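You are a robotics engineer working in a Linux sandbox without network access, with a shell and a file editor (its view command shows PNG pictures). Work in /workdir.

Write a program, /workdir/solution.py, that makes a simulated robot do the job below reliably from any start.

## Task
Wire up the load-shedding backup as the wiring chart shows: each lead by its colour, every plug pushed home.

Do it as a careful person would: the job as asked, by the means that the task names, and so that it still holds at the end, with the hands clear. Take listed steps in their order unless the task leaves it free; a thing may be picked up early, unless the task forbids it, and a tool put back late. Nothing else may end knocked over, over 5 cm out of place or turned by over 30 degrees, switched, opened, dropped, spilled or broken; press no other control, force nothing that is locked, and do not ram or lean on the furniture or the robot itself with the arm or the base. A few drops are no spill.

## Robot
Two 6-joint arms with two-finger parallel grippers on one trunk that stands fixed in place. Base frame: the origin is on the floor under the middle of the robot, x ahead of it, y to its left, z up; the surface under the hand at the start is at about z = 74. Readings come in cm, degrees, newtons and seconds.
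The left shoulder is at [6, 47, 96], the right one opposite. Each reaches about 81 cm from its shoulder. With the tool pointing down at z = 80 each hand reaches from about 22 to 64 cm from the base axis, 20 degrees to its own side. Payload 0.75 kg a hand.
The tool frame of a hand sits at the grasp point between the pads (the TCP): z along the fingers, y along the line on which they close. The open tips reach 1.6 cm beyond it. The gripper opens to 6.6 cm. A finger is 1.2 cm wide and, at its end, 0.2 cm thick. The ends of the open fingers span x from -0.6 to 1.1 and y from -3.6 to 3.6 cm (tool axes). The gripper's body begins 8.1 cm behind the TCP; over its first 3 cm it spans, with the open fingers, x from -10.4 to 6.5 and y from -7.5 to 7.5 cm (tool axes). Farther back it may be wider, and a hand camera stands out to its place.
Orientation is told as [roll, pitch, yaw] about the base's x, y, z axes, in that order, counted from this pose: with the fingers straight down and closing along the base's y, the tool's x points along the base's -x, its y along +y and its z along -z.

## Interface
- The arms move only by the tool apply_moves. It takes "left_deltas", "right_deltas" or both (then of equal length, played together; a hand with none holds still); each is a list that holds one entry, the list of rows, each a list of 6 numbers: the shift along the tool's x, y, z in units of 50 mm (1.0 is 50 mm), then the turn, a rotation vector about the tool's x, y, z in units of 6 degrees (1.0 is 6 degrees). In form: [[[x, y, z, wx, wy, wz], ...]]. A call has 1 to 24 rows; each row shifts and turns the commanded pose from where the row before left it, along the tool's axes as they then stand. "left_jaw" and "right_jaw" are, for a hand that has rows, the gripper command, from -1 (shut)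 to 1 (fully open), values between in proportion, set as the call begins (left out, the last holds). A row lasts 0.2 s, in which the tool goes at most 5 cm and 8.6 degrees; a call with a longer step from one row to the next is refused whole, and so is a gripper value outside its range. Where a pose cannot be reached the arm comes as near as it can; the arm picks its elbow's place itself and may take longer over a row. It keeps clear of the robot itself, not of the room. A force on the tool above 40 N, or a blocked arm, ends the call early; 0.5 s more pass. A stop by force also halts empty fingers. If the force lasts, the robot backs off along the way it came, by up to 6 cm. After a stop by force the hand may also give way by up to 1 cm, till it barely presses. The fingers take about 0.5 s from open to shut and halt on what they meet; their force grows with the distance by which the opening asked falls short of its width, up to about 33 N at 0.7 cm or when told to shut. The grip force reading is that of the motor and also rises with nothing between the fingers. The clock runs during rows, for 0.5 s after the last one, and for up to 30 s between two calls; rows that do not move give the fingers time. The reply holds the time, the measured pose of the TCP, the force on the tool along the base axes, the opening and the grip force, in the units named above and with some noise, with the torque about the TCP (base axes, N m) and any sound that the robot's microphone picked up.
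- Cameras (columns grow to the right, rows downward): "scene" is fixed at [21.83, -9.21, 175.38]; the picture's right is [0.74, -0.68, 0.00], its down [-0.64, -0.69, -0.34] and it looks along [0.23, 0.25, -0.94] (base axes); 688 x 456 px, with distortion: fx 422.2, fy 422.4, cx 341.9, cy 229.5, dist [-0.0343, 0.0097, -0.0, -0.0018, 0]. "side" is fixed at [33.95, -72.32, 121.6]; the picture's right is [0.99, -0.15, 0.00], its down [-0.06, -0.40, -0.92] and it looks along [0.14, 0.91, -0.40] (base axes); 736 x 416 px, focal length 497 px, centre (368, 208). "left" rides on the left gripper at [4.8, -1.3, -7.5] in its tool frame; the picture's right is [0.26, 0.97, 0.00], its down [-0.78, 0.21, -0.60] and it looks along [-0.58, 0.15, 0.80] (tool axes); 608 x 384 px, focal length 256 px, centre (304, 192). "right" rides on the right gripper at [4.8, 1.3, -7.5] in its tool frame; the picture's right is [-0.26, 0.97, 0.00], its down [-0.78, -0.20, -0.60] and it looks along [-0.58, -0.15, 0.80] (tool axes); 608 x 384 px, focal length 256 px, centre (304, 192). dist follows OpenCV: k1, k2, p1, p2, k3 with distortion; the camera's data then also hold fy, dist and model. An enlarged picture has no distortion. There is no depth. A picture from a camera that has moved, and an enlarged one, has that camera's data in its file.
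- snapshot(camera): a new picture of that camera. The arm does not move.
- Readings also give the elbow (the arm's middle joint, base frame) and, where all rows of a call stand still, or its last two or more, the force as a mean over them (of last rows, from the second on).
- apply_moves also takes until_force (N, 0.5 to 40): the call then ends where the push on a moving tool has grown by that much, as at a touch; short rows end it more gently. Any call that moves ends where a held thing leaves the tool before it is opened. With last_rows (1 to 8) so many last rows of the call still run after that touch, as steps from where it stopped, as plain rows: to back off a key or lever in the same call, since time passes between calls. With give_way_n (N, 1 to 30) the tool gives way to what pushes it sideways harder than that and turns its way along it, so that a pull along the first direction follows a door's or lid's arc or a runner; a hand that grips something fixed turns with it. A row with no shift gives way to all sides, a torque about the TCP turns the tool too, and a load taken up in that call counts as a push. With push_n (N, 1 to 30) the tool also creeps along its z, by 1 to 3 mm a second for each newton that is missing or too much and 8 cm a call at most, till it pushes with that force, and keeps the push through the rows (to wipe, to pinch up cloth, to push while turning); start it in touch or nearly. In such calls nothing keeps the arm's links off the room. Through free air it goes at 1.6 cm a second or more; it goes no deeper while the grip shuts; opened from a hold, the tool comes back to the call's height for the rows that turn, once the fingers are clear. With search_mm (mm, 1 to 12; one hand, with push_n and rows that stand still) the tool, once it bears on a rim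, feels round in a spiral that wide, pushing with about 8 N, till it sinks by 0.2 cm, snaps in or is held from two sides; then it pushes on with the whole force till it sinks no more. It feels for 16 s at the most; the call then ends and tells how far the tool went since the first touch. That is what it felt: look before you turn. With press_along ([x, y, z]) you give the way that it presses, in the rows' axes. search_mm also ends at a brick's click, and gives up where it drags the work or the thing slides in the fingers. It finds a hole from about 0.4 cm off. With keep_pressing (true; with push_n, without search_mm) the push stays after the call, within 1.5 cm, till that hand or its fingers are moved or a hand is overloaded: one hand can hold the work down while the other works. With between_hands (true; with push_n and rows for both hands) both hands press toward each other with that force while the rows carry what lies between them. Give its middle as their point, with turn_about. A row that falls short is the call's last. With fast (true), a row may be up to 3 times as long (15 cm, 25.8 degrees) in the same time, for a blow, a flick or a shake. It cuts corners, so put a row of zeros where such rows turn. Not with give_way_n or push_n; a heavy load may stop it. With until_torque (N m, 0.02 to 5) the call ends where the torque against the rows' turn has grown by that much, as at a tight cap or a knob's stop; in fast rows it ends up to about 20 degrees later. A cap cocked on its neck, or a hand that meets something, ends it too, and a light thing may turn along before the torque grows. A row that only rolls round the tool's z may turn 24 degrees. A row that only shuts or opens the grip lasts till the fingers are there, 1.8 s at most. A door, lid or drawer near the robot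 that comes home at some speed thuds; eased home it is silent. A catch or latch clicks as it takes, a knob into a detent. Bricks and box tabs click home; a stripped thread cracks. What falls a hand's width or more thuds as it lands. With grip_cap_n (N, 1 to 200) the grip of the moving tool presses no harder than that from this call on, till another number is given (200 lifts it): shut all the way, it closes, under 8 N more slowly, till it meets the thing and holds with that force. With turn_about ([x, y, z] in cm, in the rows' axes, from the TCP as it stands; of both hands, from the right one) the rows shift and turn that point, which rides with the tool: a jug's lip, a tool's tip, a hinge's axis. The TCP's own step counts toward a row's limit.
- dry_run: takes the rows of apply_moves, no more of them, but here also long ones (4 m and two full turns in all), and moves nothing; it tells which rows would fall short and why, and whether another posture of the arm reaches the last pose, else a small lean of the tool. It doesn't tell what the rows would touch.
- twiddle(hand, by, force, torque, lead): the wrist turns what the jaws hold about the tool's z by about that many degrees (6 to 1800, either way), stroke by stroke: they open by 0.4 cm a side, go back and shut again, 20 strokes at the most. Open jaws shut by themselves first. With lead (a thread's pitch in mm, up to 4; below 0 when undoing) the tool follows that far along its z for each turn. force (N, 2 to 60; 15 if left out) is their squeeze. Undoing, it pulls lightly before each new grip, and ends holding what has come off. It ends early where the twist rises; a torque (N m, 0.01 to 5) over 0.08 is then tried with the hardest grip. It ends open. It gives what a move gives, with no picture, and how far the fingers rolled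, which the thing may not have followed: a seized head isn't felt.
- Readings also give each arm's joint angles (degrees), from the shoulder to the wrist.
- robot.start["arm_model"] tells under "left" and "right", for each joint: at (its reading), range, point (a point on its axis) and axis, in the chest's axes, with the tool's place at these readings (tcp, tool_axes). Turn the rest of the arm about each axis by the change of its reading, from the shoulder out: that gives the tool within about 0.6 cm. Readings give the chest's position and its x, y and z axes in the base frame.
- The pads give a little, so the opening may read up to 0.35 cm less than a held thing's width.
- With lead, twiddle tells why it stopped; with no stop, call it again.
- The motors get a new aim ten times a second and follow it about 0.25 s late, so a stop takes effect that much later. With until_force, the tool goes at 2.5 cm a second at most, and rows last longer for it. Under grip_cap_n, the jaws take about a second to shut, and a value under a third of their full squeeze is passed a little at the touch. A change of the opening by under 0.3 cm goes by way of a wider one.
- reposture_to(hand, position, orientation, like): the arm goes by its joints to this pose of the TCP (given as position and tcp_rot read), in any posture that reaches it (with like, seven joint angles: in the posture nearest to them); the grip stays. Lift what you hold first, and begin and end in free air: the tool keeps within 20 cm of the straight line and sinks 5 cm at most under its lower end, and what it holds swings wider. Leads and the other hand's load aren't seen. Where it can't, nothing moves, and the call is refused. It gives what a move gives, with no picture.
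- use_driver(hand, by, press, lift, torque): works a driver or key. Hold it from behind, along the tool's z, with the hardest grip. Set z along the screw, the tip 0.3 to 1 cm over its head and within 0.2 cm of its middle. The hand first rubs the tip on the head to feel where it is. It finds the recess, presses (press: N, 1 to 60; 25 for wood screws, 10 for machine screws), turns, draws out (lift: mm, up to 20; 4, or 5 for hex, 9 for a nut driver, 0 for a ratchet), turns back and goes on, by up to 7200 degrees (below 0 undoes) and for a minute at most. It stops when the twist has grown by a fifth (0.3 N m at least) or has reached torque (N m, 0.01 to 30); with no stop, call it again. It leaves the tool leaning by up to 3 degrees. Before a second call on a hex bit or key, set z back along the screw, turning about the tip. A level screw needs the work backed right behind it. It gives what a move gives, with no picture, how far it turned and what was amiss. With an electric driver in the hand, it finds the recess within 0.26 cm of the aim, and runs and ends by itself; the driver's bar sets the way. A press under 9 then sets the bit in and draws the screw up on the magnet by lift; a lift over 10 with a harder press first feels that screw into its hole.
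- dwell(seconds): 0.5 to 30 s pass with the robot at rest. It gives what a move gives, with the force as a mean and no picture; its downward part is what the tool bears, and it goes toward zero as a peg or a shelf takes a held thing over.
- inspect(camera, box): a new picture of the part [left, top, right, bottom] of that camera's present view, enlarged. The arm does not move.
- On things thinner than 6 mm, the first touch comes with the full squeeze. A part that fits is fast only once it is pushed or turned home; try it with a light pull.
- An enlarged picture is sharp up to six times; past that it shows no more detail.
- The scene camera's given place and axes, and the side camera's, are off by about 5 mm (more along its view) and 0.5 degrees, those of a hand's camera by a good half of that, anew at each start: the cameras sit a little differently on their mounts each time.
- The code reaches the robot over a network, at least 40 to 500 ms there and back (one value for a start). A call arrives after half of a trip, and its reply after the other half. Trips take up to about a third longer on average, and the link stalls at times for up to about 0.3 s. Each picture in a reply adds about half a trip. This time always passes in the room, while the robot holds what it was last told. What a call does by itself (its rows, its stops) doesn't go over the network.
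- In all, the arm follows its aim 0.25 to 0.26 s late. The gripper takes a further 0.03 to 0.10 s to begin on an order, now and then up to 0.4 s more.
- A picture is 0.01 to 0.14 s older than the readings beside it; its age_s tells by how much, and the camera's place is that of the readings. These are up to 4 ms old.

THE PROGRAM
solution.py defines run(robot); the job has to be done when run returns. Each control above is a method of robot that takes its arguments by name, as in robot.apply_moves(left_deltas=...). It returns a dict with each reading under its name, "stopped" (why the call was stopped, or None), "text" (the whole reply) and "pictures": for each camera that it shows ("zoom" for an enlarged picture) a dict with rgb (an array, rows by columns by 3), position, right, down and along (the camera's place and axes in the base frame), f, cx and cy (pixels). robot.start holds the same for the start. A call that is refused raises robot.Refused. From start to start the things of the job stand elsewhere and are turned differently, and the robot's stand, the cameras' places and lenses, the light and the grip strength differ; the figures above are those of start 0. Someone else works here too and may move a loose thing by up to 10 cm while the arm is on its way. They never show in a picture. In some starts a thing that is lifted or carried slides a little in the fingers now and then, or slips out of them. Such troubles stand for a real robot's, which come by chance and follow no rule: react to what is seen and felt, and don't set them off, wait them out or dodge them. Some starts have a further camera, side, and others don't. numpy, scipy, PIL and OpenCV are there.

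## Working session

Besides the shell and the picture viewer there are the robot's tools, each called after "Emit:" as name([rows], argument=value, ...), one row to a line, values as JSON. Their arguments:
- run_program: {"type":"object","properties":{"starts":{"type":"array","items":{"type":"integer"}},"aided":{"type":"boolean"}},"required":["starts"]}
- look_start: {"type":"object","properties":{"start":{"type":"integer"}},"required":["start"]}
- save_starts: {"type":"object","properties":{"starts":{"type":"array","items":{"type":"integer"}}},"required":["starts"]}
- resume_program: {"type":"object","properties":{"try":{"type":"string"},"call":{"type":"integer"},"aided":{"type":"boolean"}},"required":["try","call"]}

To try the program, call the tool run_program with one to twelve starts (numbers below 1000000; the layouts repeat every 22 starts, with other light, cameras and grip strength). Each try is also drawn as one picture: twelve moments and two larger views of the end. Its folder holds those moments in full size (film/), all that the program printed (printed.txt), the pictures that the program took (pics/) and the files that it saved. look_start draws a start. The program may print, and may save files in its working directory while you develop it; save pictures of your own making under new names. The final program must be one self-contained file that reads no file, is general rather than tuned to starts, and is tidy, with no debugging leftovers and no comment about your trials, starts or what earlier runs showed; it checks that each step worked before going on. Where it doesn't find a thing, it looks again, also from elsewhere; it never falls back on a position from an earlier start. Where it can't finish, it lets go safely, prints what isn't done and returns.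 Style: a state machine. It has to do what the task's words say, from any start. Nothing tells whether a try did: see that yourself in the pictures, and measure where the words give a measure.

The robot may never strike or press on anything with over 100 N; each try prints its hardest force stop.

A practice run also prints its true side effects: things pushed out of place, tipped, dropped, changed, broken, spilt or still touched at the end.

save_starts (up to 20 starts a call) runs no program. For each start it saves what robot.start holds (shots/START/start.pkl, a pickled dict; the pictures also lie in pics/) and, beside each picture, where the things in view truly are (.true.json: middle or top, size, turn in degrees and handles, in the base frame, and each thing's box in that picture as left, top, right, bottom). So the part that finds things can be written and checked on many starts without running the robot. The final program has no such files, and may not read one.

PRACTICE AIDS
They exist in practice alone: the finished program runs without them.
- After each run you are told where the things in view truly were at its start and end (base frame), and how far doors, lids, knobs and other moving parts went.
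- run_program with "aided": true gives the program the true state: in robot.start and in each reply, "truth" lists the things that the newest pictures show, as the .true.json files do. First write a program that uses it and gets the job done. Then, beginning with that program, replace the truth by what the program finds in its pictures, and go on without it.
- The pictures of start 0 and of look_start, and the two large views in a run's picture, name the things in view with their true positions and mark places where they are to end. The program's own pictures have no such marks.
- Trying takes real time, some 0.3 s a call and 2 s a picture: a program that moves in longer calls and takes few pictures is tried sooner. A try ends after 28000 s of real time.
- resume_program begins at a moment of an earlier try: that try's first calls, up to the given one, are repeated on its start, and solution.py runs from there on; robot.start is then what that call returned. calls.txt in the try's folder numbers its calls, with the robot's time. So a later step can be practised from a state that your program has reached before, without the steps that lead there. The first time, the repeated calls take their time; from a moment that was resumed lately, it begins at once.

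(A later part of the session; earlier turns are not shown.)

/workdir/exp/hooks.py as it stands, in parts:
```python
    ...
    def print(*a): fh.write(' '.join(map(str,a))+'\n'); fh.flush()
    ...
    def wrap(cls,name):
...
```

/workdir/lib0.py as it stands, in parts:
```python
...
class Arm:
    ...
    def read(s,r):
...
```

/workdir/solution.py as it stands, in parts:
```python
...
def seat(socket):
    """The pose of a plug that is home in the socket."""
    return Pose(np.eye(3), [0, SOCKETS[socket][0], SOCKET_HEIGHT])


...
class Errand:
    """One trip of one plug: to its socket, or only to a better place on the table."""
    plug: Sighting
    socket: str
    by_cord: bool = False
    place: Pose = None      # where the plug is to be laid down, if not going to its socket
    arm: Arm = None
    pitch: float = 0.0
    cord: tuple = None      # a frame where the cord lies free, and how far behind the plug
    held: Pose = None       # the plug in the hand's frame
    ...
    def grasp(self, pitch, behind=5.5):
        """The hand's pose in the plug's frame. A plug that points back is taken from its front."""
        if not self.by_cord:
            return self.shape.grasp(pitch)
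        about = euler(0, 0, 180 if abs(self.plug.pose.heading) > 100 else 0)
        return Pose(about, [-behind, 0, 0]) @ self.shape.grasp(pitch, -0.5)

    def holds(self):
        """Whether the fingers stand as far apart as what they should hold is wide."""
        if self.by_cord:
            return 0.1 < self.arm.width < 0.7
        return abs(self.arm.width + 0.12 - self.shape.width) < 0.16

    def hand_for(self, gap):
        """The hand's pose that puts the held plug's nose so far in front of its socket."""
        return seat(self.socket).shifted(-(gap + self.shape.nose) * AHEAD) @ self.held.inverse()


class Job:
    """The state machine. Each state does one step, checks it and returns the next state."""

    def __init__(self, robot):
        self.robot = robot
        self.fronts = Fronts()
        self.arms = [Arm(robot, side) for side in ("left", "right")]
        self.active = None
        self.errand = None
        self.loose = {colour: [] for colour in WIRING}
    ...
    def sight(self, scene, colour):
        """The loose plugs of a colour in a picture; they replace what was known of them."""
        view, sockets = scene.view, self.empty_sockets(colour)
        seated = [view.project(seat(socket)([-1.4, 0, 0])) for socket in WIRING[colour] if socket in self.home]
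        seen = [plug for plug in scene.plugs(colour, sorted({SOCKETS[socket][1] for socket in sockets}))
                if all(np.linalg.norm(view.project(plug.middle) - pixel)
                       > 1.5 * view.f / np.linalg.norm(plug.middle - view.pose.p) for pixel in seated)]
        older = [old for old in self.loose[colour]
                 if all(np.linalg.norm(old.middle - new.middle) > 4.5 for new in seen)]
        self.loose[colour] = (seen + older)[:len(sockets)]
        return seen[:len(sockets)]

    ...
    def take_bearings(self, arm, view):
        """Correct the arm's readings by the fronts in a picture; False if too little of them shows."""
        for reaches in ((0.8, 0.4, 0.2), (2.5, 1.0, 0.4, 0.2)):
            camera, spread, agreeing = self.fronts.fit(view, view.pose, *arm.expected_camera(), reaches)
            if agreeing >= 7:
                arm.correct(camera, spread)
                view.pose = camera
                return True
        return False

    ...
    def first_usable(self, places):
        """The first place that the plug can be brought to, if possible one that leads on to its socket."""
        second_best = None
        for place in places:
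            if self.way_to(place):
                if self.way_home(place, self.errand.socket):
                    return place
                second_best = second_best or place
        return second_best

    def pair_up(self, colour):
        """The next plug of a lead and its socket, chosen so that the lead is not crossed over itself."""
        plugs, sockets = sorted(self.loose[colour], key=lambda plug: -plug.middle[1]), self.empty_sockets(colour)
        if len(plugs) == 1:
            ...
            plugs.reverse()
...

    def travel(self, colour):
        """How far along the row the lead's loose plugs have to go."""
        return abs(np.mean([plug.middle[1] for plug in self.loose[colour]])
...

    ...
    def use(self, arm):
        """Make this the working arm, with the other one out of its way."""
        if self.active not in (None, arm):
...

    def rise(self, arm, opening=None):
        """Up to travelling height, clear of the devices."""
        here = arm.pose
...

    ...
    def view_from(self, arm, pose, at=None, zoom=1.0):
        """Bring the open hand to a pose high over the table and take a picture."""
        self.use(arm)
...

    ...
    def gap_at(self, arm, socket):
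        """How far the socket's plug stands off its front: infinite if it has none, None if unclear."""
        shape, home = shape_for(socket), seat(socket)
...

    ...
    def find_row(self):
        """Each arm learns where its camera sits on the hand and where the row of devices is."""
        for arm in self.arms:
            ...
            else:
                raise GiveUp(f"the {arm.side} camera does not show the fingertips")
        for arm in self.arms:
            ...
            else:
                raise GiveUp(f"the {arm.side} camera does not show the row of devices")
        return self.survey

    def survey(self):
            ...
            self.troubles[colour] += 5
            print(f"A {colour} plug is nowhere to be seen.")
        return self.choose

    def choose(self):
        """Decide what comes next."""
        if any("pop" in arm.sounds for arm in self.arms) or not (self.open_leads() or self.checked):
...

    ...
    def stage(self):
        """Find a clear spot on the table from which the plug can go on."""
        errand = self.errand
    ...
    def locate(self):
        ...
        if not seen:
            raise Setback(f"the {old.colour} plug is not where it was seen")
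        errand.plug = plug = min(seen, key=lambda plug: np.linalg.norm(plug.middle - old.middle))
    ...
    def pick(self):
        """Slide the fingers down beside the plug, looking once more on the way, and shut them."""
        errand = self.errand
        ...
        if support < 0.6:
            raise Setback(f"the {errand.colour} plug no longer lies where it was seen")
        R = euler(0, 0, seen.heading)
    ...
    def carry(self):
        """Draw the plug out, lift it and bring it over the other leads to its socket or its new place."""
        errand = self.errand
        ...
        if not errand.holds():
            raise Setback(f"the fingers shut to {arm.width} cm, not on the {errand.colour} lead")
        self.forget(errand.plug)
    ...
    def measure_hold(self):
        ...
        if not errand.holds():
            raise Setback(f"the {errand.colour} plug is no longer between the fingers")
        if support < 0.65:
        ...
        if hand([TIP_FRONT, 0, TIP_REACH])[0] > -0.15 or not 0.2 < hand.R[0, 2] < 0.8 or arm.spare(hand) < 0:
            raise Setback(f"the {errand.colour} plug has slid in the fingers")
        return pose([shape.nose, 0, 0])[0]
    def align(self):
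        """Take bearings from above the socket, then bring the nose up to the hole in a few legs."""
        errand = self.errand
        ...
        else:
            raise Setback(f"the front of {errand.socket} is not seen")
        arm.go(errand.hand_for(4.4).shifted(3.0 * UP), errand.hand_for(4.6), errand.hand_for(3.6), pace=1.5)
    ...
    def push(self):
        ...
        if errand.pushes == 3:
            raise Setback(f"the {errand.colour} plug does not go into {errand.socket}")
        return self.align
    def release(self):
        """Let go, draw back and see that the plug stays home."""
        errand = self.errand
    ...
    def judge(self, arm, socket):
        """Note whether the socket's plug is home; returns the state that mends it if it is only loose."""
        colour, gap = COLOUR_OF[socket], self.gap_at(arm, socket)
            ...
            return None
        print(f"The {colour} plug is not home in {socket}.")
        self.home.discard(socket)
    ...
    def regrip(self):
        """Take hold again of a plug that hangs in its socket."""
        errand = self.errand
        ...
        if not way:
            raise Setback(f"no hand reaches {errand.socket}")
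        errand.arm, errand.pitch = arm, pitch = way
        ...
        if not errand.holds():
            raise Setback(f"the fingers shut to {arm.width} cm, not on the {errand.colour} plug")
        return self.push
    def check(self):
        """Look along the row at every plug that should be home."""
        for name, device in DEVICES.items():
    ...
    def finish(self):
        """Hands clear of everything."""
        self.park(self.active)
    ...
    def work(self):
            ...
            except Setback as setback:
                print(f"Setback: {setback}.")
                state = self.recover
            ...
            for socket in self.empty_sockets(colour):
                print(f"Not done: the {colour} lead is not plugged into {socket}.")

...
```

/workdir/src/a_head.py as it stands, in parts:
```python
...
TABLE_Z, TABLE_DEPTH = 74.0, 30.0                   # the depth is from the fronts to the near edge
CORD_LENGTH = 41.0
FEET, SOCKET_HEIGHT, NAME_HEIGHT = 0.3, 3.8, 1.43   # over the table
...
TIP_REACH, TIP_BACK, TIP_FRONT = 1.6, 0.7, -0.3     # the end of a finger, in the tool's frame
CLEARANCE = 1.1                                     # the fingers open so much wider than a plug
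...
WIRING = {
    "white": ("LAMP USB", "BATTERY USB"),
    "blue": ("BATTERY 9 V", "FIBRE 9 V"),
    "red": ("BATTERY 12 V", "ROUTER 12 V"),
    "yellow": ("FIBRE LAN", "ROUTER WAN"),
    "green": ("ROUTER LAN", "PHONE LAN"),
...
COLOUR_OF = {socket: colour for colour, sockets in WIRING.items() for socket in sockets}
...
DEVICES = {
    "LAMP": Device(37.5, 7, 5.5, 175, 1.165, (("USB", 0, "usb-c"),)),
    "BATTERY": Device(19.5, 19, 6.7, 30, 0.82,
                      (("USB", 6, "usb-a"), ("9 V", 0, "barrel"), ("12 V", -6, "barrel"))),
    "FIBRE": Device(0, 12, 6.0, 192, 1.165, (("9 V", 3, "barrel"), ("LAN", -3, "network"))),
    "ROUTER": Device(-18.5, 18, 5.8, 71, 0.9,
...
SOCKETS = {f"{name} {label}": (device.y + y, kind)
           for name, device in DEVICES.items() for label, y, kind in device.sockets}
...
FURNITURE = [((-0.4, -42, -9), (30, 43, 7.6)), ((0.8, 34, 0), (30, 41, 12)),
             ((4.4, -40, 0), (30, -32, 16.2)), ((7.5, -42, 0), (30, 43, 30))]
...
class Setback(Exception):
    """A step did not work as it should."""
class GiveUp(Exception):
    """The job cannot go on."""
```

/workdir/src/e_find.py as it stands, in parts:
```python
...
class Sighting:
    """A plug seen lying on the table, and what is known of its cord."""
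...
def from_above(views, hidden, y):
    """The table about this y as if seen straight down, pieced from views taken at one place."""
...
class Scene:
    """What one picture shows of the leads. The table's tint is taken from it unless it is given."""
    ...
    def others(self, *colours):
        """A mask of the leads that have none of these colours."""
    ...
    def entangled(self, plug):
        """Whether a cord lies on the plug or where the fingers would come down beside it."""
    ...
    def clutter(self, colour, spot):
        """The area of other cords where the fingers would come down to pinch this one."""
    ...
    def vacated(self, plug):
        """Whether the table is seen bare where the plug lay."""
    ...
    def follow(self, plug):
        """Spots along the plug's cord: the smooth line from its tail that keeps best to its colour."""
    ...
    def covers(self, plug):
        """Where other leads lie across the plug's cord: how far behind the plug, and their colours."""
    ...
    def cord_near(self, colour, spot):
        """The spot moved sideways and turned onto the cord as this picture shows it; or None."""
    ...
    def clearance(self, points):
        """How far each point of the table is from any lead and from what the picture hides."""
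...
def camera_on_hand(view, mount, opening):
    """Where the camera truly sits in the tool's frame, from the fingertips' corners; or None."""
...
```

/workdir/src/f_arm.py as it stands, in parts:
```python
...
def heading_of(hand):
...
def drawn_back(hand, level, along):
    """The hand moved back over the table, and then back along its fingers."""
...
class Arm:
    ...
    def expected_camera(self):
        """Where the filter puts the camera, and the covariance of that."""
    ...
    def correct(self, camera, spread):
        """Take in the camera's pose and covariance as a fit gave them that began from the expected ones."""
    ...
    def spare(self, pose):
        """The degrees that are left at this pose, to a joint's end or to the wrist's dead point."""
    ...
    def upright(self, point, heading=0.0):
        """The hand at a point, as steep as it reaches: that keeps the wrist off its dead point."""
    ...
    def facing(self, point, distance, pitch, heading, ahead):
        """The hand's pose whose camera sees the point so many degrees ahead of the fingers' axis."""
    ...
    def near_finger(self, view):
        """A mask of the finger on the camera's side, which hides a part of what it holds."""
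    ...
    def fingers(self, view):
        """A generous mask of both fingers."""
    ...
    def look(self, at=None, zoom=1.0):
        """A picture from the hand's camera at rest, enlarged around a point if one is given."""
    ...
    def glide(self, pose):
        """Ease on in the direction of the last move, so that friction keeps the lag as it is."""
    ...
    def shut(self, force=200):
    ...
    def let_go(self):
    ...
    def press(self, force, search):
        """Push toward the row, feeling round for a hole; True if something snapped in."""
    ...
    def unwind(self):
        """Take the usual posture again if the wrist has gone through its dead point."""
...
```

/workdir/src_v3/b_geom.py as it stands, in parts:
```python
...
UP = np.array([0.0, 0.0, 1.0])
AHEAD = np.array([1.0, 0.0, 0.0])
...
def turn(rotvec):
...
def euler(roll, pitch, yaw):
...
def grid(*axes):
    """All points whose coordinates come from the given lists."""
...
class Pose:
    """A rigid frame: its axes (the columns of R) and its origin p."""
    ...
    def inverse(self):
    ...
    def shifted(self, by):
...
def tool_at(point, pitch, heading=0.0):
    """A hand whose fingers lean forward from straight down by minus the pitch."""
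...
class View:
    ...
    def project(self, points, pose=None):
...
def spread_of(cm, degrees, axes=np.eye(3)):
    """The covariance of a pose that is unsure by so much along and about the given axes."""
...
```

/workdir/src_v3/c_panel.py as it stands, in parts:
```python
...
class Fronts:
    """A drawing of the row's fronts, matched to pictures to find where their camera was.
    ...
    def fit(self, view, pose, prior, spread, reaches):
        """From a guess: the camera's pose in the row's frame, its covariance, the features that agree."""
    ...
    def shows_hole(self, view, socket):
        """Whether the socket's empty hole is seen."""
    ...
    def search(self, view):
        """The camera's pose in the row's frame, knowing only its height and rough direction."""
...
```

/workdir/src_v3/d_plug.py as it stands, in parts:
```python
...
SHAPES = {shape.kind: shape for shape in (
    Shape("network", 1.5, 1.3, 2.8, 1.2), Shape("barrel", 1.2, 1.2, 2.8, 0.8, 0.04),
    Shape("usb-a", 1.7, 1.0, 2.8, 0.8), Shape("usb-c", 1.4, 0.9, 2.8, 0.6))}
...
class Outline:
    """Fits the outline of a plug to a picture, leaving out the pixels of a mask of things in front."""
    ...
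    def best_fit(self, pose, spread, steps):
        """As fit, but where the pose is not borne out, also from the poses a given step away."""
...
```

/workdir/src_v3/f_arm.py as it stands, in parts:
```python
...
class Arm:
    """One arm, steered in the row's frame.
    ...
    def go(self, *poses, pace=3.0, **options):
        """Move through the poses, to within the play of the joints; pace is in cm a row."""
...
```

```bash
cd /workdir && cat > src/g_job.py <<'E'


# ---------------------------------------------------------------------------- the job

TRAVEL_Z, OVERLOOK_Z = 12.0, 42.0
PATIENCE = 16       # troubles with one lead before it is left undone


def seat(socket):
    """The pose of a plug that is home in the socket."""
    return Pose(np.eye(3), [0, SOCKETS[socket][0], SOCKET_HEIGHT])


def shape_for(socket):
    return SHAPES[SOCKETS[socket][1]]


def span_of(colour):
    """The y of a lead's left socket and of its right one."""
    return np.array([SOCKETS[socket][0] for socket in WIRING[colour]])


@dataclass
class Errand:
    """One trip of one plug: to its socket, or only to a better place on the table."""
    plug: Sighting
    socket: str
    spots: list = None      # if it is taken by the cord: where that may be pinched, the best first
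    place: Pose = None      # where the plug is to be laid down, if not going to its socket
    arm: Arm = None
    pitch: float = 0.0
    held: Pose = None       # the plug in the hand's frame
    pushes: int = 0
    given_up: bool = False

    @property
    def shape(self):
        return self.plug.shape

    @property
    def colour(self):
        return self.plug.colour

    @property
    def behind(self):
        """How much of the lead hangs in front of the fingers."""
        return self.spots[0].behind if self.spots else 0.0

    @property
    def start(self):
        """Where the plug lies; if taken by the cord, where it would lie were the cord straight."""
        if not self.spots:
            return self.plug.level
        frame = self.spots[0].frame
        return Pose(frame.R, [*frame([self.behind, 0, 0])[:2], self.shape.height / 2])

    @property
    def backward(self):
        """Whether the cord is taken with the plug on the near side of the fingers."""
        return bool(self.spots) and abs(self.start.heading) > 100

    def grasp(self, pitch):
        """The hand's pose in the plug's frame."""
        if not self.spots:
            return self.shape.grasp(pitch)
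        return Pose(euler(0, 0, 180 * self.backward), [-self.behind, 0, 0]) @ self.shape.grasp(pitch, -0.5)

    def holds(self):
        """Whether the fingers stand as far apart as what they should hold is wide."""
        if self.spots:
            return 0.1 < self.arm.width < 0.6
        return abs(self.arm.width + 0.12 - self.shape.width) < 0.16

    def hand_for(self, gap):
        """The hand's pose that puts the held plug's nose so far in front of its socket."""
        return seat(self.socket).shifted(-(gap + self.shape.nose) * AHEAD) @ self.held.inverse()


class Job:
    """The state machine. Each state does one step, checks it and returns the next state."""

    def __init__(self, robot):
        self.robot = robot
        self.fronts = Fronts()
        self.arms = [Arm(robot, side) for side in ("left", "right")]
        self.active = self.arms[0]
        self.errand = None
        self.loose = {colour: [] for colour in WIRING}
        self.home = set()
        self.troubles = dict.fromkeys(WIRING, 0)
        self.setbacks_running = dict.fromkeys(WIRING, 0)
        self.row_found = self.checked = False

    # ---- what is known

    def empty_sockets(self, colour):
        return [socket for socket in WIRING[colour] if socket not in self.home]

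    def open_leads(self):
        return [colour for colour in WIRING if self.empty_sockets(colour) and self.troubles[colour] < PATIENCE]

    def missing(self):
        return [colour for colour in self.open_leads()
                if len(self.loose[colour]) < len(self.empty_sockets(colour))]

    def sight(self, scene, colour):
        """The loose plugs of a colour in a picture; they replace what was known of them."""
        view, sockets = scene.view, self.empty_sockets(colour)
        seated = [view.project(seat(socket)([-1.4, 0, 0])) for socket in WIRING[colour] if socket in self.home]
        seen = [plug for plug in scene.plugs(colour, sorted({SOCKETS[socket][1] for socket in sockets}))
                if all(np.linalg.norm(view.project(plug.middle) - pixel)
                       > 1.5 * view.f / np.linalg.norm(plug.middle - view.pose.p) for pixel in seated)]
        older = [old for old in self.loose[colour] if not scene.vacated(old)
                 and all(np.linalg.norm(old.middle - new.middle) > 2.5 for new in seen)]
        self.loose[colour] = (seen + older)[:len(sockets)]
        return seen[:len(sockets)]

    def forget(self, plug):
        self.loose[plug.colour] = [other for other in self.loose[plug.colour] if other is not plug]

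    def stir(self):
        """Note that any loose lead may have moved."""
        for plugs in self.loose.values():
            for plug in plugs:
                plug.scene = None

    def take_bearings(self, arm, view):
        """Correct the arm's readings by the fronts in a picture; False if too little of them shows."""
        for reaches in ((0.8, 0.4, 0.2), (2.5, 1.0, 0.4, 0.2)):
            camera, spread, agreeing = self.fronts.fit(view, view.pose, *arm.expected_camera(), reaches)
            if agreeing >= 7:
                arm.correct(camera, spread)
                view.pose = camera
                return True
        return False

    # ---- plans

    def obstacles(self):
        """The devices and the plugs that stand out of them, as boxes."""
        return np.array(FURNITURE + [seat(socket)([[-4.4, -1.0, -0.8], [0, 1.0, 0.8]]) for socket in self.home])

    def tethered(self, point):
        """The nearest point to which the hand can bring the lead without tugging at its other plug."""
        errand = self.errand
        for socket in self.home.intersection(WIRING[errand.colour]):
            anchor = seat(socket)(errand.shape.tail)
            slack = CORD_LENGTH - 6 - max(errand.behind + errand.shape.tail[0], 0)
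            point = anchor + (point - anchor) * min(slack / np.linalg.norm(point - anchor), 1)
        return point

    def best_way(self, grasps, poses, liked):
        """The arm and the pitch that hold a plug at each of the poses most easily, or None."""
        obstacles, ways = self.obstacles(), []
        for arm in self.arms:
            for pitch, grasp in grasps.items():
                room = 7
                for pose in poses:
                    room = min(room, arm.room(pose @ grasp, obstacles)) if room > 2 else room
                ways += [(room - 0.12 * abs(pitch - liked), arm, pitch)] if room > 2 else []
        return max(ways, key=lambda way: way[0])[1:] if ways else None

    def way_home(self, start):
        socket = self.errand.socket
        grasps = {pitch: shape_for(socket).grasp(pitch) for pitch in range(-44, -15, 4)}
        return self.best_way(grasps, (start, seat(socket)), -28)

    def way_to(self, *places):
        grasps = {pitch: self.errand.grasp(pitch) for pitch in range(0, -41, -8)}
        return self.best_way(grasps, (self.errand.start, *places), -12)

    def places(self, xs, ys):
        """Poses for laying the plug down that keep the fingers over the table and the lead slack."""
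        errand = self.errand
        headings = [0, -25, 25] + [-50, 50, -75, 75] * (errand.behind > 8)
        places = [errand.shape.lying(spot, spot[2])
                  for spot in grid(xs, ys, (-90, 90) if errand.backward else headings)]
        return [place for place in places for hand in [place([-max(errand.behind, 3), 0, 0])]
                if hand[0] > 2 - TABLE_DEPTH and np.allclose(self.tethered(hand), hand)]

    def first_usable(self, places):
        """The first place that the plug can be brought to, if possible one that leads on to its socket."""
        second_best = None
        for place in places:
            leads_on = self.way_home(place)
            if (leads_on or not second_best) and self.way_to(place):
                if leads_on:
                    return place
                second_best = place
        return second_best

    def pair_up(self, colour):
        """The next plug of a lead and its socket, chosen so that the lead is not crossed over itself."""
        plugs, sockets = sorted(self.loose[colour], key=lambda plug: -plug.middle[1]), self.empty_sockets(colour)
        if len(plugs) == 1:
            return plugs[0], sockets[0]
        if plugs[0].shape is not shape_for(sockets[0]) and plugs[1].shape is not shape_for(sockets[1]):
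            plugs.reverse()
        left, right = span_of(colour)
        first = int(abs(plugs[0].middle[1] - right - 22) < abs(left - plugs[1].middle[1] - 22))
        return plugs[first], sockets[first]

    def travel(self, colour):
        """How far along the row the lead's loose plugs have to go."""
        return abs(np.mean([plug.middle[1] for plug in self.loose[colour]])
                   - np.mean([SOCKETS[socket][0] for socket in self.empty_sockets(colour)]))

    def lead_rank(self, colour):
        """Begun leads come first and the one with the least slack last. Of the others, those that lie
        on top come first, then those that will cover the fewest plugs with far to go."""
        (left, right), leads = span_of(colour), self.open_leads()
        begun = len(self.loose[colour]) == 1 or (self.errand and self.errand.colour == colour)
        tight = left - right > CORD_LENGTH / 2
        beneath = any(other in leads for plug in self.loose[colour] for _, other in plug.under)
        covered = sum(np.clip(min(left - plug.middle[1], plug.middle[1] - right) / 4 + 1, 0, 1)
                      * (5 + self.travel(other))
                      for other in leads if other != colour for plug in self.loose[other])
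        return self.troubles[colour] // 5, not begun, tight, beneath, covered - self.travel(colour)

    def caught(self, plug):
        """How far behind the plug its cord runs under a lead that ends too far off to hook into; or 0."""
        middle = span_of(plug.colour).mean()
        return max((behind for behind, other in plug.under if abs(span_of(other).mean() - middle) > 25), default=0)

    # ---- moves that several states share

    def use(self, arm):
        """Make this the working arm, with the other one out of its way."""
        if self.active is not arm:
            self.park(self.active)
        self.active = arm

    def arm_near(self, y):
        return max(self.arms, key=lambda arm: (y - arm.offset[1]) * arm.outward)

    def rise(self, arm):
        """Up to travelling height, clear of the devices."""
        here = arm.pose
        if here.p[2] < TRAVEL_Z - 2:
            lifted = drawn_back(here, 0, max(6.0 - here.p[2], 0)).shifted(2 * UP)
            arm.go(lifted, arm.upright([min(lifted.p[0], -7), lifted.p[1], TRAVEL_Z]))
        arm.unwind()

    def park(self, arm):
        self.rise(arm)
        arm.go(tool_at([31, 36 * arm.outward, TABLE_Z + 24] + arm.offset, -8))

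    def view_from(self, arm, pose, at=None, zoom=1.0):
        """Bring the open hand to a pose high over the table and take a picture."""
        self.use(arm)
        self.rise(arm)
        arm.go(pose, opening=6.6)
        view = arm.look(at, zoom)
        self.take_bearings(arm, view)
        return view

    def overlook(self, y):
        """The table about this y from above, out of two pictures, as the fingers hide much of each."""
        arm = self.arm_near(y)
        self.use(arm)
        self.rise(arm)
        aside = np.clip((y - arm.offset[1]) * arm.outward, 11, 38) * arm.outward
        eye = np.array([3 - TABLE_DEPTH, aside + arm.offset[1], OVERLOOK_Z])
        lean = Pose(turn(np.arctan2(y - eye[1], OVERLOOK_Z) * AHEAD), np.zeros(3))
        views, hidden = [], []
        for pitch in (6, -12):
            hand = lean @ tool_at(np.zeros(3), pitch, -14 * arm.outward)
            arm.go(hand.shifted(eye - hand(arm.eye.p)), opening=6.6)
            views.append(arm.look([eye[0] + OVERLOOK_Z * np.tan(np.radians(8 - pitch)), y, 0], 2))
            hidden.append(arm.fingers(views[-1]))
        scene = Scene(from_above(views, hidden, y))
        arm.table_tint = scene.table
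        return scene

    def take_stock(self, y):
        """Bring the loose plugs about this y up to date, with the course of their cords."""
        scene = self.overlook(y)
        for colour in self.open_leads():
            known = [(plug, plug.scene) for plug in self.loose[colour]]
            self.sight(scene, colour)
            for plug in self.loose[colour]:
                if abs(plug.middle[1] - y) < 20 or (plug, None) in known and not plug.cord:
                    plug.cord = scene.follow(plug)
                    plug.under = scene.covers(plug)
                    plug.scene = scene if abs(plug.pose([-6, 0, 0])[1] - y) < 10 else None

    def gap_at(self, arm, socket):
        """How far the socket's plug stands off its front: infinite if it has none, None if unclear."""
        shape, home = shape_for(socket), seat(socket)
        scene = Scene(arm.look(home(shape.middle), 4), arm.table_tint)
        if self.fronts.shows_hole(scene.view, socket):
            return np.inf
        outline = Outline(scene.view, shape, scene.others(COLOUR_OF[socket], "white"))
        pose, support = outline.best_fit(home, spread_of([0.4, 0.07, 0.07], [3, 2, 2]),
                                         np.outer([-0.5, -1.0], np.eye(6)[0]))
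        return -pose.p[0] if support > 0.7 else None

    def watch(self, arm, y):
        """Bring the hand to where it sees the fronts about this y and the plugs in them."""
        self.view_from(arm, tool_at([-7, y, 13], -28))

    def reach_for(self, arm, hand, opening, distances):
        """Come down along the fingers toward a pose, slowly from the given distances on."""
        arm.go(drawn_back(hand, 0, 5.0), opening=opening)
        arm.go(drawn_back(hand, 0, 3.6), pace=0.5)
        for distance in distances:
            arm.glide(drawn_back(hand, 0, distance))

    # ---- the states: finding things

    def find_row(self):
        """Each arm learns where its camera sits on the hand and where the row of devices is."""
        for arm in self.arms:
            arm.go(tool_at([-24, 34 * arm.outward, 24], 0), opening=6.6)
        for arm in self.arms:
            eyes = []
            for y in (34, 29, 39, 24, 44):
                arm.go(tool_at([-24, y * arm.outward, 24], 0))
                view = arm.look(arm.pose([TIP_BACK, 0, TIP_REACH]), 2.2)
                eye = camera_on_hand(view, arm.mount, arm.width)
                if eye and any(np.linalg.norm(eye.p - other.p) < 0.1 for other in eyes):
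                    arm.eye = eye
                    break
                eyes += [eye] if eye else []
            else:
                raise GiveUp(f"the {arm.side} camera does not show the fingertips")
        for arm in self.arms:
            self.use(arm)
            for x, y, pitch in ((-21, 20, -45), (-27, 14, -48), (-18, 28, -40), (-27, 30, -55)):
                arm.go(tool_at([x, y * arm.outward, 18], pitch))
                view = arm.look()
                view.pose, _, agreeing = self.fronts.search(view)
                if agreeing >= 25 and self.take_bearings(arm, view):
                    break
            else:
                raise GiveUp(f"the {arm.side} camera does not show the row of devices")
        self.row_found = True
        return self.survey

    def survey(self):
        """Look over the table, from above and then from nearer by, till every loose plug is seen."""
        near = self.errand.plug.middle[1] if self.errand else -40
        for ys, close in (((-28, 0, 28), False), ((-42, -14, 14, 42), False), ((-38, -20, -3, 3, 20, 38), True)):
            for y in sorted(np.add(ys, self.active.offset[1]), key=lambda y: abs(y - near)):
                if not self.missing():
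                    return self.choose
                if not close:
                    self.take_stock(y)
                    continue
                arm = self.arm_near(y)
                scene = Scene(self.view_from(arm, tool_at([-15, y, 18], -26, -14 * arm.outward)))
                for colour in self.missing():
                    self.sight(scene, colour)
        for colour in self.missing():
            self.troubles[colour] += 5
            print(f"A {colour} plug is nowhere to be seen.")
        return self.choose

    def choose(self):
        """Decide what comes next."""
        if any("pop" in arm.sounds for arm in self.arms) or not (self.open_leads() or self.checked):
            return self.check
        if not self.open_leads():
            return self.finish
        if self.missing():
            return self.survey
        self.errand = Errand(*self.pair_up(min(self.open_leads(), key=self.lead_rank)))
        return self.plan if self.errand.plug.scene else self.study

    def study(self):
        """See from above how the chosen plug and its cord lie now."""
        self.take_stock(self.errand.plug.pose([-6, 0, 0])[1])
        self.troubles[self.errand.colour] += 0.05
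        return self.choose

    # ---- the states: getting hold of a plug

    def plan(self):
        """Take the plug straight to its socket if its cord is free and one hand can do it."""
        errand = self.errand
        colour = errand.colour
        if self.setbacks_running[colour] == 2 or (self.caught(errand.plug) and self.troubles[colour] < 8):
            return self.unthread
        way = self.way_home(errand.start)
        if not way:
            return self.stage
        errand.arm, errand.pitch = way
        return self.locate

    def unthread(self):
        """List where the cord can be pinched, to draw the plug out from under whatever hinders it."""
        errand = self.errand
        plug, least = errand.plug, max(self.caught(errand.plug) + 1.5, 4.6)
        rated = [(plug.scene.clutter(plug.colour, spot), spot) for spot in plug.cord[::2] if spot.behind > 4.5]
        errand.spots = [spot for clutter, spot in sorted(rated, key=lambda pair: (
            pair[1].behind < least, pair[0] + 0.02 * pair[1].behind)) if clutter < self.tolerance()]
        errand.place = None
        return self.stage

    def tolerance(self):
        """How much of other cords may lie beside a pinched one: more as the troubles grow."""
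        return 0.05 + 0.1 * max(self.troubles[self.errand.colour] - 6, 0)

    def stage(self):
        """Find a clear spot on the table from which the plug can go on."""
        errand = self.errand
        while errand.spots and not self.way_to():
            errand.spots.pop(0)
        if errand.spots == []:
            raise Setback(f"the {errand.colour} cord lies free nowhere within reach")
        if not self.way_to():
            return self.unthread
        middle, nearest = errand.plug.middle, 36 + self.active.offset[0]
        rough = self.places(np.arange(-9, nearest, -4), np.arange(-42, 43, 3))
        aim = self.first_usable(sorted(
            rough, key=lambda place: np.linalg.norm(place.p - middle) + 0.1 * abs(place.heading)))
        if aim is None:
            raise Setback(f"there is no place to lay the {errand.colour} plug")
        scene = errand.plug.scene if abs(aim.p[1] - middle[1]) < 9 else self.overlook(aim.p[1])
        places = self.places(np.arange(-6.5, nearest, -1.5), aim.p[1] + np.arange(-14, 15)) + [aim]
        clear = scene.clearance(np.array([place(grid([0.5, -1.4, -3.5], 0, 0)) for place in places])).min(1)
        cost = [0.06 * np.linalg.norm(place.p - aim.p) + 0.008 * abs(place.heading) for place in places]
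        errand.place = self.first_usable(places[k] for k in np.argsort(cost - np.minimum(clear, 3.5))[:200]) or aim
        errand.arm, errand.pitch = self.way_to(errand.place)
        return self.locate_cord if errand.spots else self.locate

    def look_along(self, point):
        """A picture of the point along the line on which the fingers will come down."""
        errand = self.errand
        heading = heading_of(errand.start @ errand.grasp(errand.pitch))
        pose = errand.arm.facing(point, 22, min(errand.pitch + 25, 4), heading, 25)
        return Scene(self.view_from(errand.arm, pose, point, 1.4))

    def locate(self):
        """See the plug from near by, and that the fingers have room beside it."""
        errand = self.errand
        old = errand.plug
        scene = self.look_along(old.middle)
        self.forget(old)
        seen = self.sight(scene, old.colour)
        if not seen:
            raise Setback(f"the {old.colour} plug is not where it was seen")
        errand.plug = plug = min(seen, key=lambda plug: np.linalg.norm(plug.middle - old.middle))
        self.troubles[old.colour] += 0.1
        if np.linalg.norm((plug.middle - old.middle)[:2]) > 2 or abs(wrap(plug.pose.heading - old.pose.heading)) > 20:
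            self.troubles[old.colour] += 0.3
            return self.choose
        plug.cord, plug.under, plug.scene = old.cord, old.under, old.scene
        if scene.entangled(plug):
            return self.unthread
        if plug.shape is not shape_for(errand.socket):
            errand.socket = next(other for other in WIRING[old.colour] if other != errand.socket)
        elif errand.arm.room(errand.start @ errand.grasp(errand.pitch), self.obstacles()) > 1:
            return self.pick
        errand.place = None
        return self.plan if self.troubles[old.colour] < PATIENCE else self.choose

    def locate_cord(self):
        """See the spot on the cord from near by, and that no other cord comes between the fingers."""
        errand = self.errand
        old = errand.spots[0]
        scene = self.look_along(old.frame.p)
        spot = scene.cord_near(errand.colour, old)
        if spot is None:
            raise Setback(f"the {errand.colour} cord is not where it was seen")
        if scene.clutter(errand.colour, spot) > self.tolerance() + 0.05:
            errand.spots = [other for other in errand.spots if abs(other.behind - old.behind) > 2]
            return self.stage
        backward = errand.backward
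        errand.spots[0] = spot
        return self.pinch if errand.backward == backward else self.stage

    def pick(self):
        """Slide the fingers down beside the plug, looking once more on the way, and shut them."""
        errand = self.errand
        arm, shape, lying, grasp = errand.arm, errand.shape, errand.start, errand.grasp(errand.pitch)
        self.reach_for(arm, lying @ grasp, shape.width + CLEARANCE, [1.9])
        scene = Scene(arm.look(lying(shape.middle), 2.5), arm.table_tint)
        outline = Outline(scene.view, shape, arm.near_finger(scene.view) | scene.others(errand.colour, "white"))
        seen, support = outline.best_fit(lying, spread_of([0.5, 0.5, 0.25], [3, 3, 8]),
                                         np.vstack([np.eye(6)[:2], -np.eye(6)[:2]]) * 0.5)
        if support < 0.6:
            raise Setback(f"the {errand.colour} plug no longer lies where it was seen")
        R = euler(0, 0, seen.heading)
        lying = Pose(R, seen(shape.middle) - R @ shape.middle)
        arm.glide(drawn_back(lying @ grasp, 0, 0.7))
        arm.glide(lying @ grasp)
        errand.held = Pose(grasp.inverse().R, (arm.pose.inverse() @ lying).p * [1, 0, 1])
        arm.shut()
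        return self.carry

    def pinch(self):
        """Pinch the cord gently, with the fingertips on the table."""
        errand = self.errand
        grasp = errand.grasp(errand.pitch)
        self.reach_for(errand.arm, errand.start @ grasp, 1.8, [1.9, 0.7, -0.2])
        errand.held = grasp.inverse()
        errand.arm.shut(10)
        return self.carry

    # ---- the states: with a plug in the hand

    def carry(self):
        """Draw the plug out, lift it and bring it over the other leads to its socket or its new place."""
        errand = self.errand
        arm, here = errand.arm, errand.arm.pose
        if not errand.holds():
            raise Setback(f"the fingers shut to {arm.width} cm, not on the {errand.colour} lead")
        self.forget(errand.plug)
        self.stir()
        height = max(TRAVEL_Z, errand.behind + 5)
        if errand.place:
            point = errand.place([-4.5 if errand.spots else -2, 0, 0])
            heading = heading_of(errand.place @ errand.held.inverse())
        else:
            point, heading = [-8.5, 0.9 * seat(errand.socket).p[1]], 0
        out = drawn_back(here, 0 if errand.spots else 2.2, 0).shifted(0.6 * UP)
        up = drawn_back(out, 0, 3.5)
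        arm.go(here.shifted(0.6 * UP), out, up,
               arm.upright(self.tethered(np.array([min(up.p[0], -8), up.p[1], height])), heading_of(here)),
               arm.upright(self.tethered(np.array([*point[:2], height])), heading),
               pace=1.0 if errand.spots else 2.0)
        if not errand.holds():
            raise Setback(f"the {errand.colour} lead slipped out of the fingers")
        return self.put_down if errand.place else self.align

    def put_down(self):
        """Lay the held plug on the table, with the cord trailing behind it, and let go."""
        errand = self.errand
        arm, goal = errand.arm, errand.place @ errand.held.inverse()
        if errand.spots:
            trailing = goal.shifted(errand.behind * (0.65 * UP + 0.35 * errand.place.R[:, 0]))
            arm.go(arm.upright(self.tethered(trailing.p), heading_of(goal)), goal.shifted(2.5 * UP), pace=1.0)
            arm.glide(goal.shifted(1.0 * UP))
        else:
            arm.go(goal.shifted(2.5 * UP), pace=1.0)
            arm.glide(goal.shifted(0.2 * UP))
        arm.let_go()
        errand.held = None
        errand.plug = Sighting(errand.colour, errand.shape, errand.place)
        self.loose[errand.colour].insert(0, errand.plug)
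        self.troubles[errand.colour] += 0.5
        self.setbacks_running[errand.colour] = 0
        return self.study

    def measure_hold(self):
        """Find how the plug sits in the fingers; False if the picture does not show it."""
        errand = self.errand
        arm, shape = errand.arm, errand.shape
        scene = Scene(arm.look((arm.pose @ errand.held)(shape.middle), 3), arm.table_tint)
        if not errand.holds():
            raise Setback(f"the {errand.colour} plug is no longer between the fingers")
        expected = arm.pose @ errand.held
        outline = Outline(scene.view, shape, arm.near_finger(scene.view) | scene.others(errand.colour, "white"))
        slides = np.diag([0.5, 0, 0.35, 0, 0.25, 0])[[0, 2, 4]]
        pose, support = outline.best_fit(expected, spread_of([0.3, 0.04, 0.2], [0.7, 6, 0.7], expected.R),
                                         [*slides, *-slides])
        if support < 0.65:
            return False
        errand.held = arm.pose.inverse() @ pose
        hand = errand.hand_for(-shape.nose)
        if hand([TIP_FRONT, 0, TIP_REACH])[0] > -0.15 or not 0.2 < hand.R[0, 2] < 0.8 or arm.spare(hand) < 0:
            raise Setback(f"the {errand.colour} plug has slid in the fingers")
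        return True

    def depth(self):
        """How far the held plug's nose is past the socket's mouth."""
        errand = self.errand
        return (errand.arm.pose @ errand.held)([errand.shape.nose, 0, 0])[0]

    def align(self):
        """Take bearings from above the socket, then bring the nose up to the hole in a few legs."""
        errand = self.errand
        arm = errand.arm
        y = seat(errand.socket).p[1]
        for x, share, z in ((-6.0, 0.9, 11.0), (-8.0, 0.78, 13.0)):
            poses = [tool_at([x, share * y, z], pitch) for pitch in (-34, -30, -26, -22, -40)]
            arm.go(max(poses, key=lambda pose: min(arm.spare(pose), 4)), pace=2.0)
            if self.take_bearings(arm, arm.look()):
                break
        else:
            raise Setback(f"the front of {errand.socket} is not seen")
        arm.go(errand.hand_for(4.4).shifted(3.0 * UP), errand.hand_for(4.6), errand.hand_for(3.6), pace=1.5)
        seen = self.measure_hold()
        arm.glide(errand.hand_for(2.4))
        arm.glide(errand.hand_for(1.3))
        self.take_bearings(arm, arm.look())
        if not (self.measure_hold() or seen):
            raise Setback(f"the {errand.colour} plug does not sit in the fingers as it should")
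        arm.glide(errand.hand_for(0.6))
        arm.glide(errand.hand_for(0.2))
        return self.push

    def push(self):
        """Push the plug in till it snaps home; harder only if it is seen to be in the hole."""
        errand = self.errand
        arm, before = errand.arm, errand.arm.pose
        errand.pushes += 1
        if arm.press(20, 4 + 2 * errand.pushes):
            return self.release
        on_course = np.linalg.norm((arm.pose.p - before.p)[1:]) < 0.8
        if on_course and self.measure_hold() and self.depth() > 0.25:
            if arm.press(30, 2) or self.depth() > errand.shape.nose - 0.1:
                return self.release
        arm.go(arm.pose.shifted(-2.5 * AHEAD), errand.hand_for(3.5).shifted(2 * UP), pace=0.8)
        if errand.pushes == 3 or not on_course:
            raise Setback(f"the {errand.colour} plug does not go into {errand.socket}")
        return self.align

    def release(self):
        """Let go, draw back and see that the plug stays home."""
        errand = self.errand
        arm = errand.arm
        arm.let_go()
        errand.held = None
        self.home.add(errand.socket)
        self.checked = False
        arm.go(drawn_back(arm.pose, 0, 3.5), pace=1.2)
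        self.watch(arm, seat(errand.socket).p[1])
        return self.judge(arm, errand.socket) or self.choose

    # ---- the states: checking and mending

    def judge(self, arm, socket):
        """Note whether the socket's plug is home; returns the state that mends it if it is only loose."""
        colour, gap = COLOUR_OF[socket], self.gap_at(arm, socket)
        if gap is None:
            self.watch(arm, 0.85 * seat(socket).p[1] + 2 * arm.outward)
            gap = self.gap_at(arm, socket)
        if gap is None or gap < 0.22:
            self.setbacks_running[colour] = 0
            return None
        print(f"The {colour} plug is not home in {socket}.")
        self.home.discard(socket)
        self.troubles[colour] += 1
        self.stir()
        if gap == np.inf or self.troubles[colour] >= PATIENCE:
            return None
        self.errand = Errand(Sighting(colour, shape_for(socket), seat(socket).shifted(-gap * AHEAD)), socket)
        return self.regrip

    def regrip(self):
        """Take hold again of a plug that hangs in its socket."""
        errand = self.errand
        way = self.way_home(errand.plug.pose)
        if not way:
            raise Setback(f"no hand reaches {errand.socket}")
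        errand.arm, errand.pitch = arm, pitch = way
        hand = errand.plug.pose @ errand.grasp(pitch)
        self.watch(arm, hand.p[1])
        self.reach_for(arm, hand, errand.shape.width + CLEARANCE, [1.9, 0.7, 0])
        errand.held = errand.grasp(pitch).inverse()
        arm.shut()
        if not errand.holds():
            raise Setback(f"the fingers shut to {arm.width} cm, not on the {errand.colour} plug")
        return self.push

    def check(self):
        """Look along the row at every plug that should be home."""
        for name, device in DEVICES.items():
            sockets = [socket for socket in SOCKETS if socket in self.home and socket.startswith(name)]
            arm = self.arm_near(device.y)
            if sockets:
                self.watch(arm, device.y)
            for socket in sockets:
                mend = self.judge(arm, socket)
                if mend:
                    return mend
        for arm in self.arms:
            arm.sounds.clear()
        self.checked = not self.open_leads()
        return self.choose

    def recover(self):
        """After a setback: lay what the hand holds back on the table, rise and choose afresh."""
        errand, arm = self.errand, self.active
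        self.stir()
        if errand:
            self.troubles[errand.colour] += 1
            self.setbacks_running[errand.colour] = (self.setbacks_running[errand.colour] + 1) % 3
        if errand and errand.held:
            if not errand.given_up and arm.pose.p[2] > 3 and arm.width > 0.12:
                errand.given_up = True
                self.lay_back(arm, errand)
            errand.held = None
            arm.let_go()
        self.rise(arm)
        return self.choose if self.row_found else self.find_row

    def lay_back(self, arm, errand):
        """Lower the held lead to just over where it was taken up, but clear of the devices."""
        here, there = arm.pose, errand.start @ errand.grasp(errand.pitch)
        point = self.tethered(np.array([min(there.p[0], -8), there.p[1], TIP_REACH + 1.4]))
        back = here.shifted([min(-8 - here.p[0], 0), 0, 1])
        over = arm.upright([*point[:2], max(back.p[2], 8)], heading_of(there))
        arm.go(back, over, arm.upright(point, heading_of(there)), pace=1.0)

    def finish(self):
        """Hands clear of everything."""
        self.park(self.active)
        return None

    def work(self):
        """Run the states to their end; after too many setbacks, only get the hands clear."""
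        state, setbacks = self.find_row, 0
        while state and setbacks < 60:
            try:
                state = state()
            except (Setback, self.robot.Refused) as setback:
                print(f"Setback: {setback}.")
                setbacks += 1
                state = self.recover
            except GiveUp as reason:
                print(f"Cannot go on: {reason}.")
                state = self.finish
            if setbacks >= 50 and state in (self.choose, self.find_row):
                state = self.finish
        for colour in WIRING:
            for socket in self.empty_sockets(colour):
                print(f"Not done: the {colour} lead is not plugged into {socket}.")
E
python3 - <<'E'
def sub(f,a,b,n=1):
    s=open(f).read(); assert s.count(a)>=1,(f,a[:60]); open(f,'w').write(s.replace(a,b,n))
sub('/workdir/src/g_job.py','''            known = [(plug, plug.scene) for plug in self.loose[colour]]
''','')
sub('/workdir/src/g_job.py','''                if abs(plug.middle[1] - y) < 20 or (plug, None) in known and not plug.cord:
''','''                if abs(plug.middle[1] - y) < 20:
''')
E
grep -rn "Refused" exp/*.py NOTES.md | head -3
```

```text
(no output)
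```

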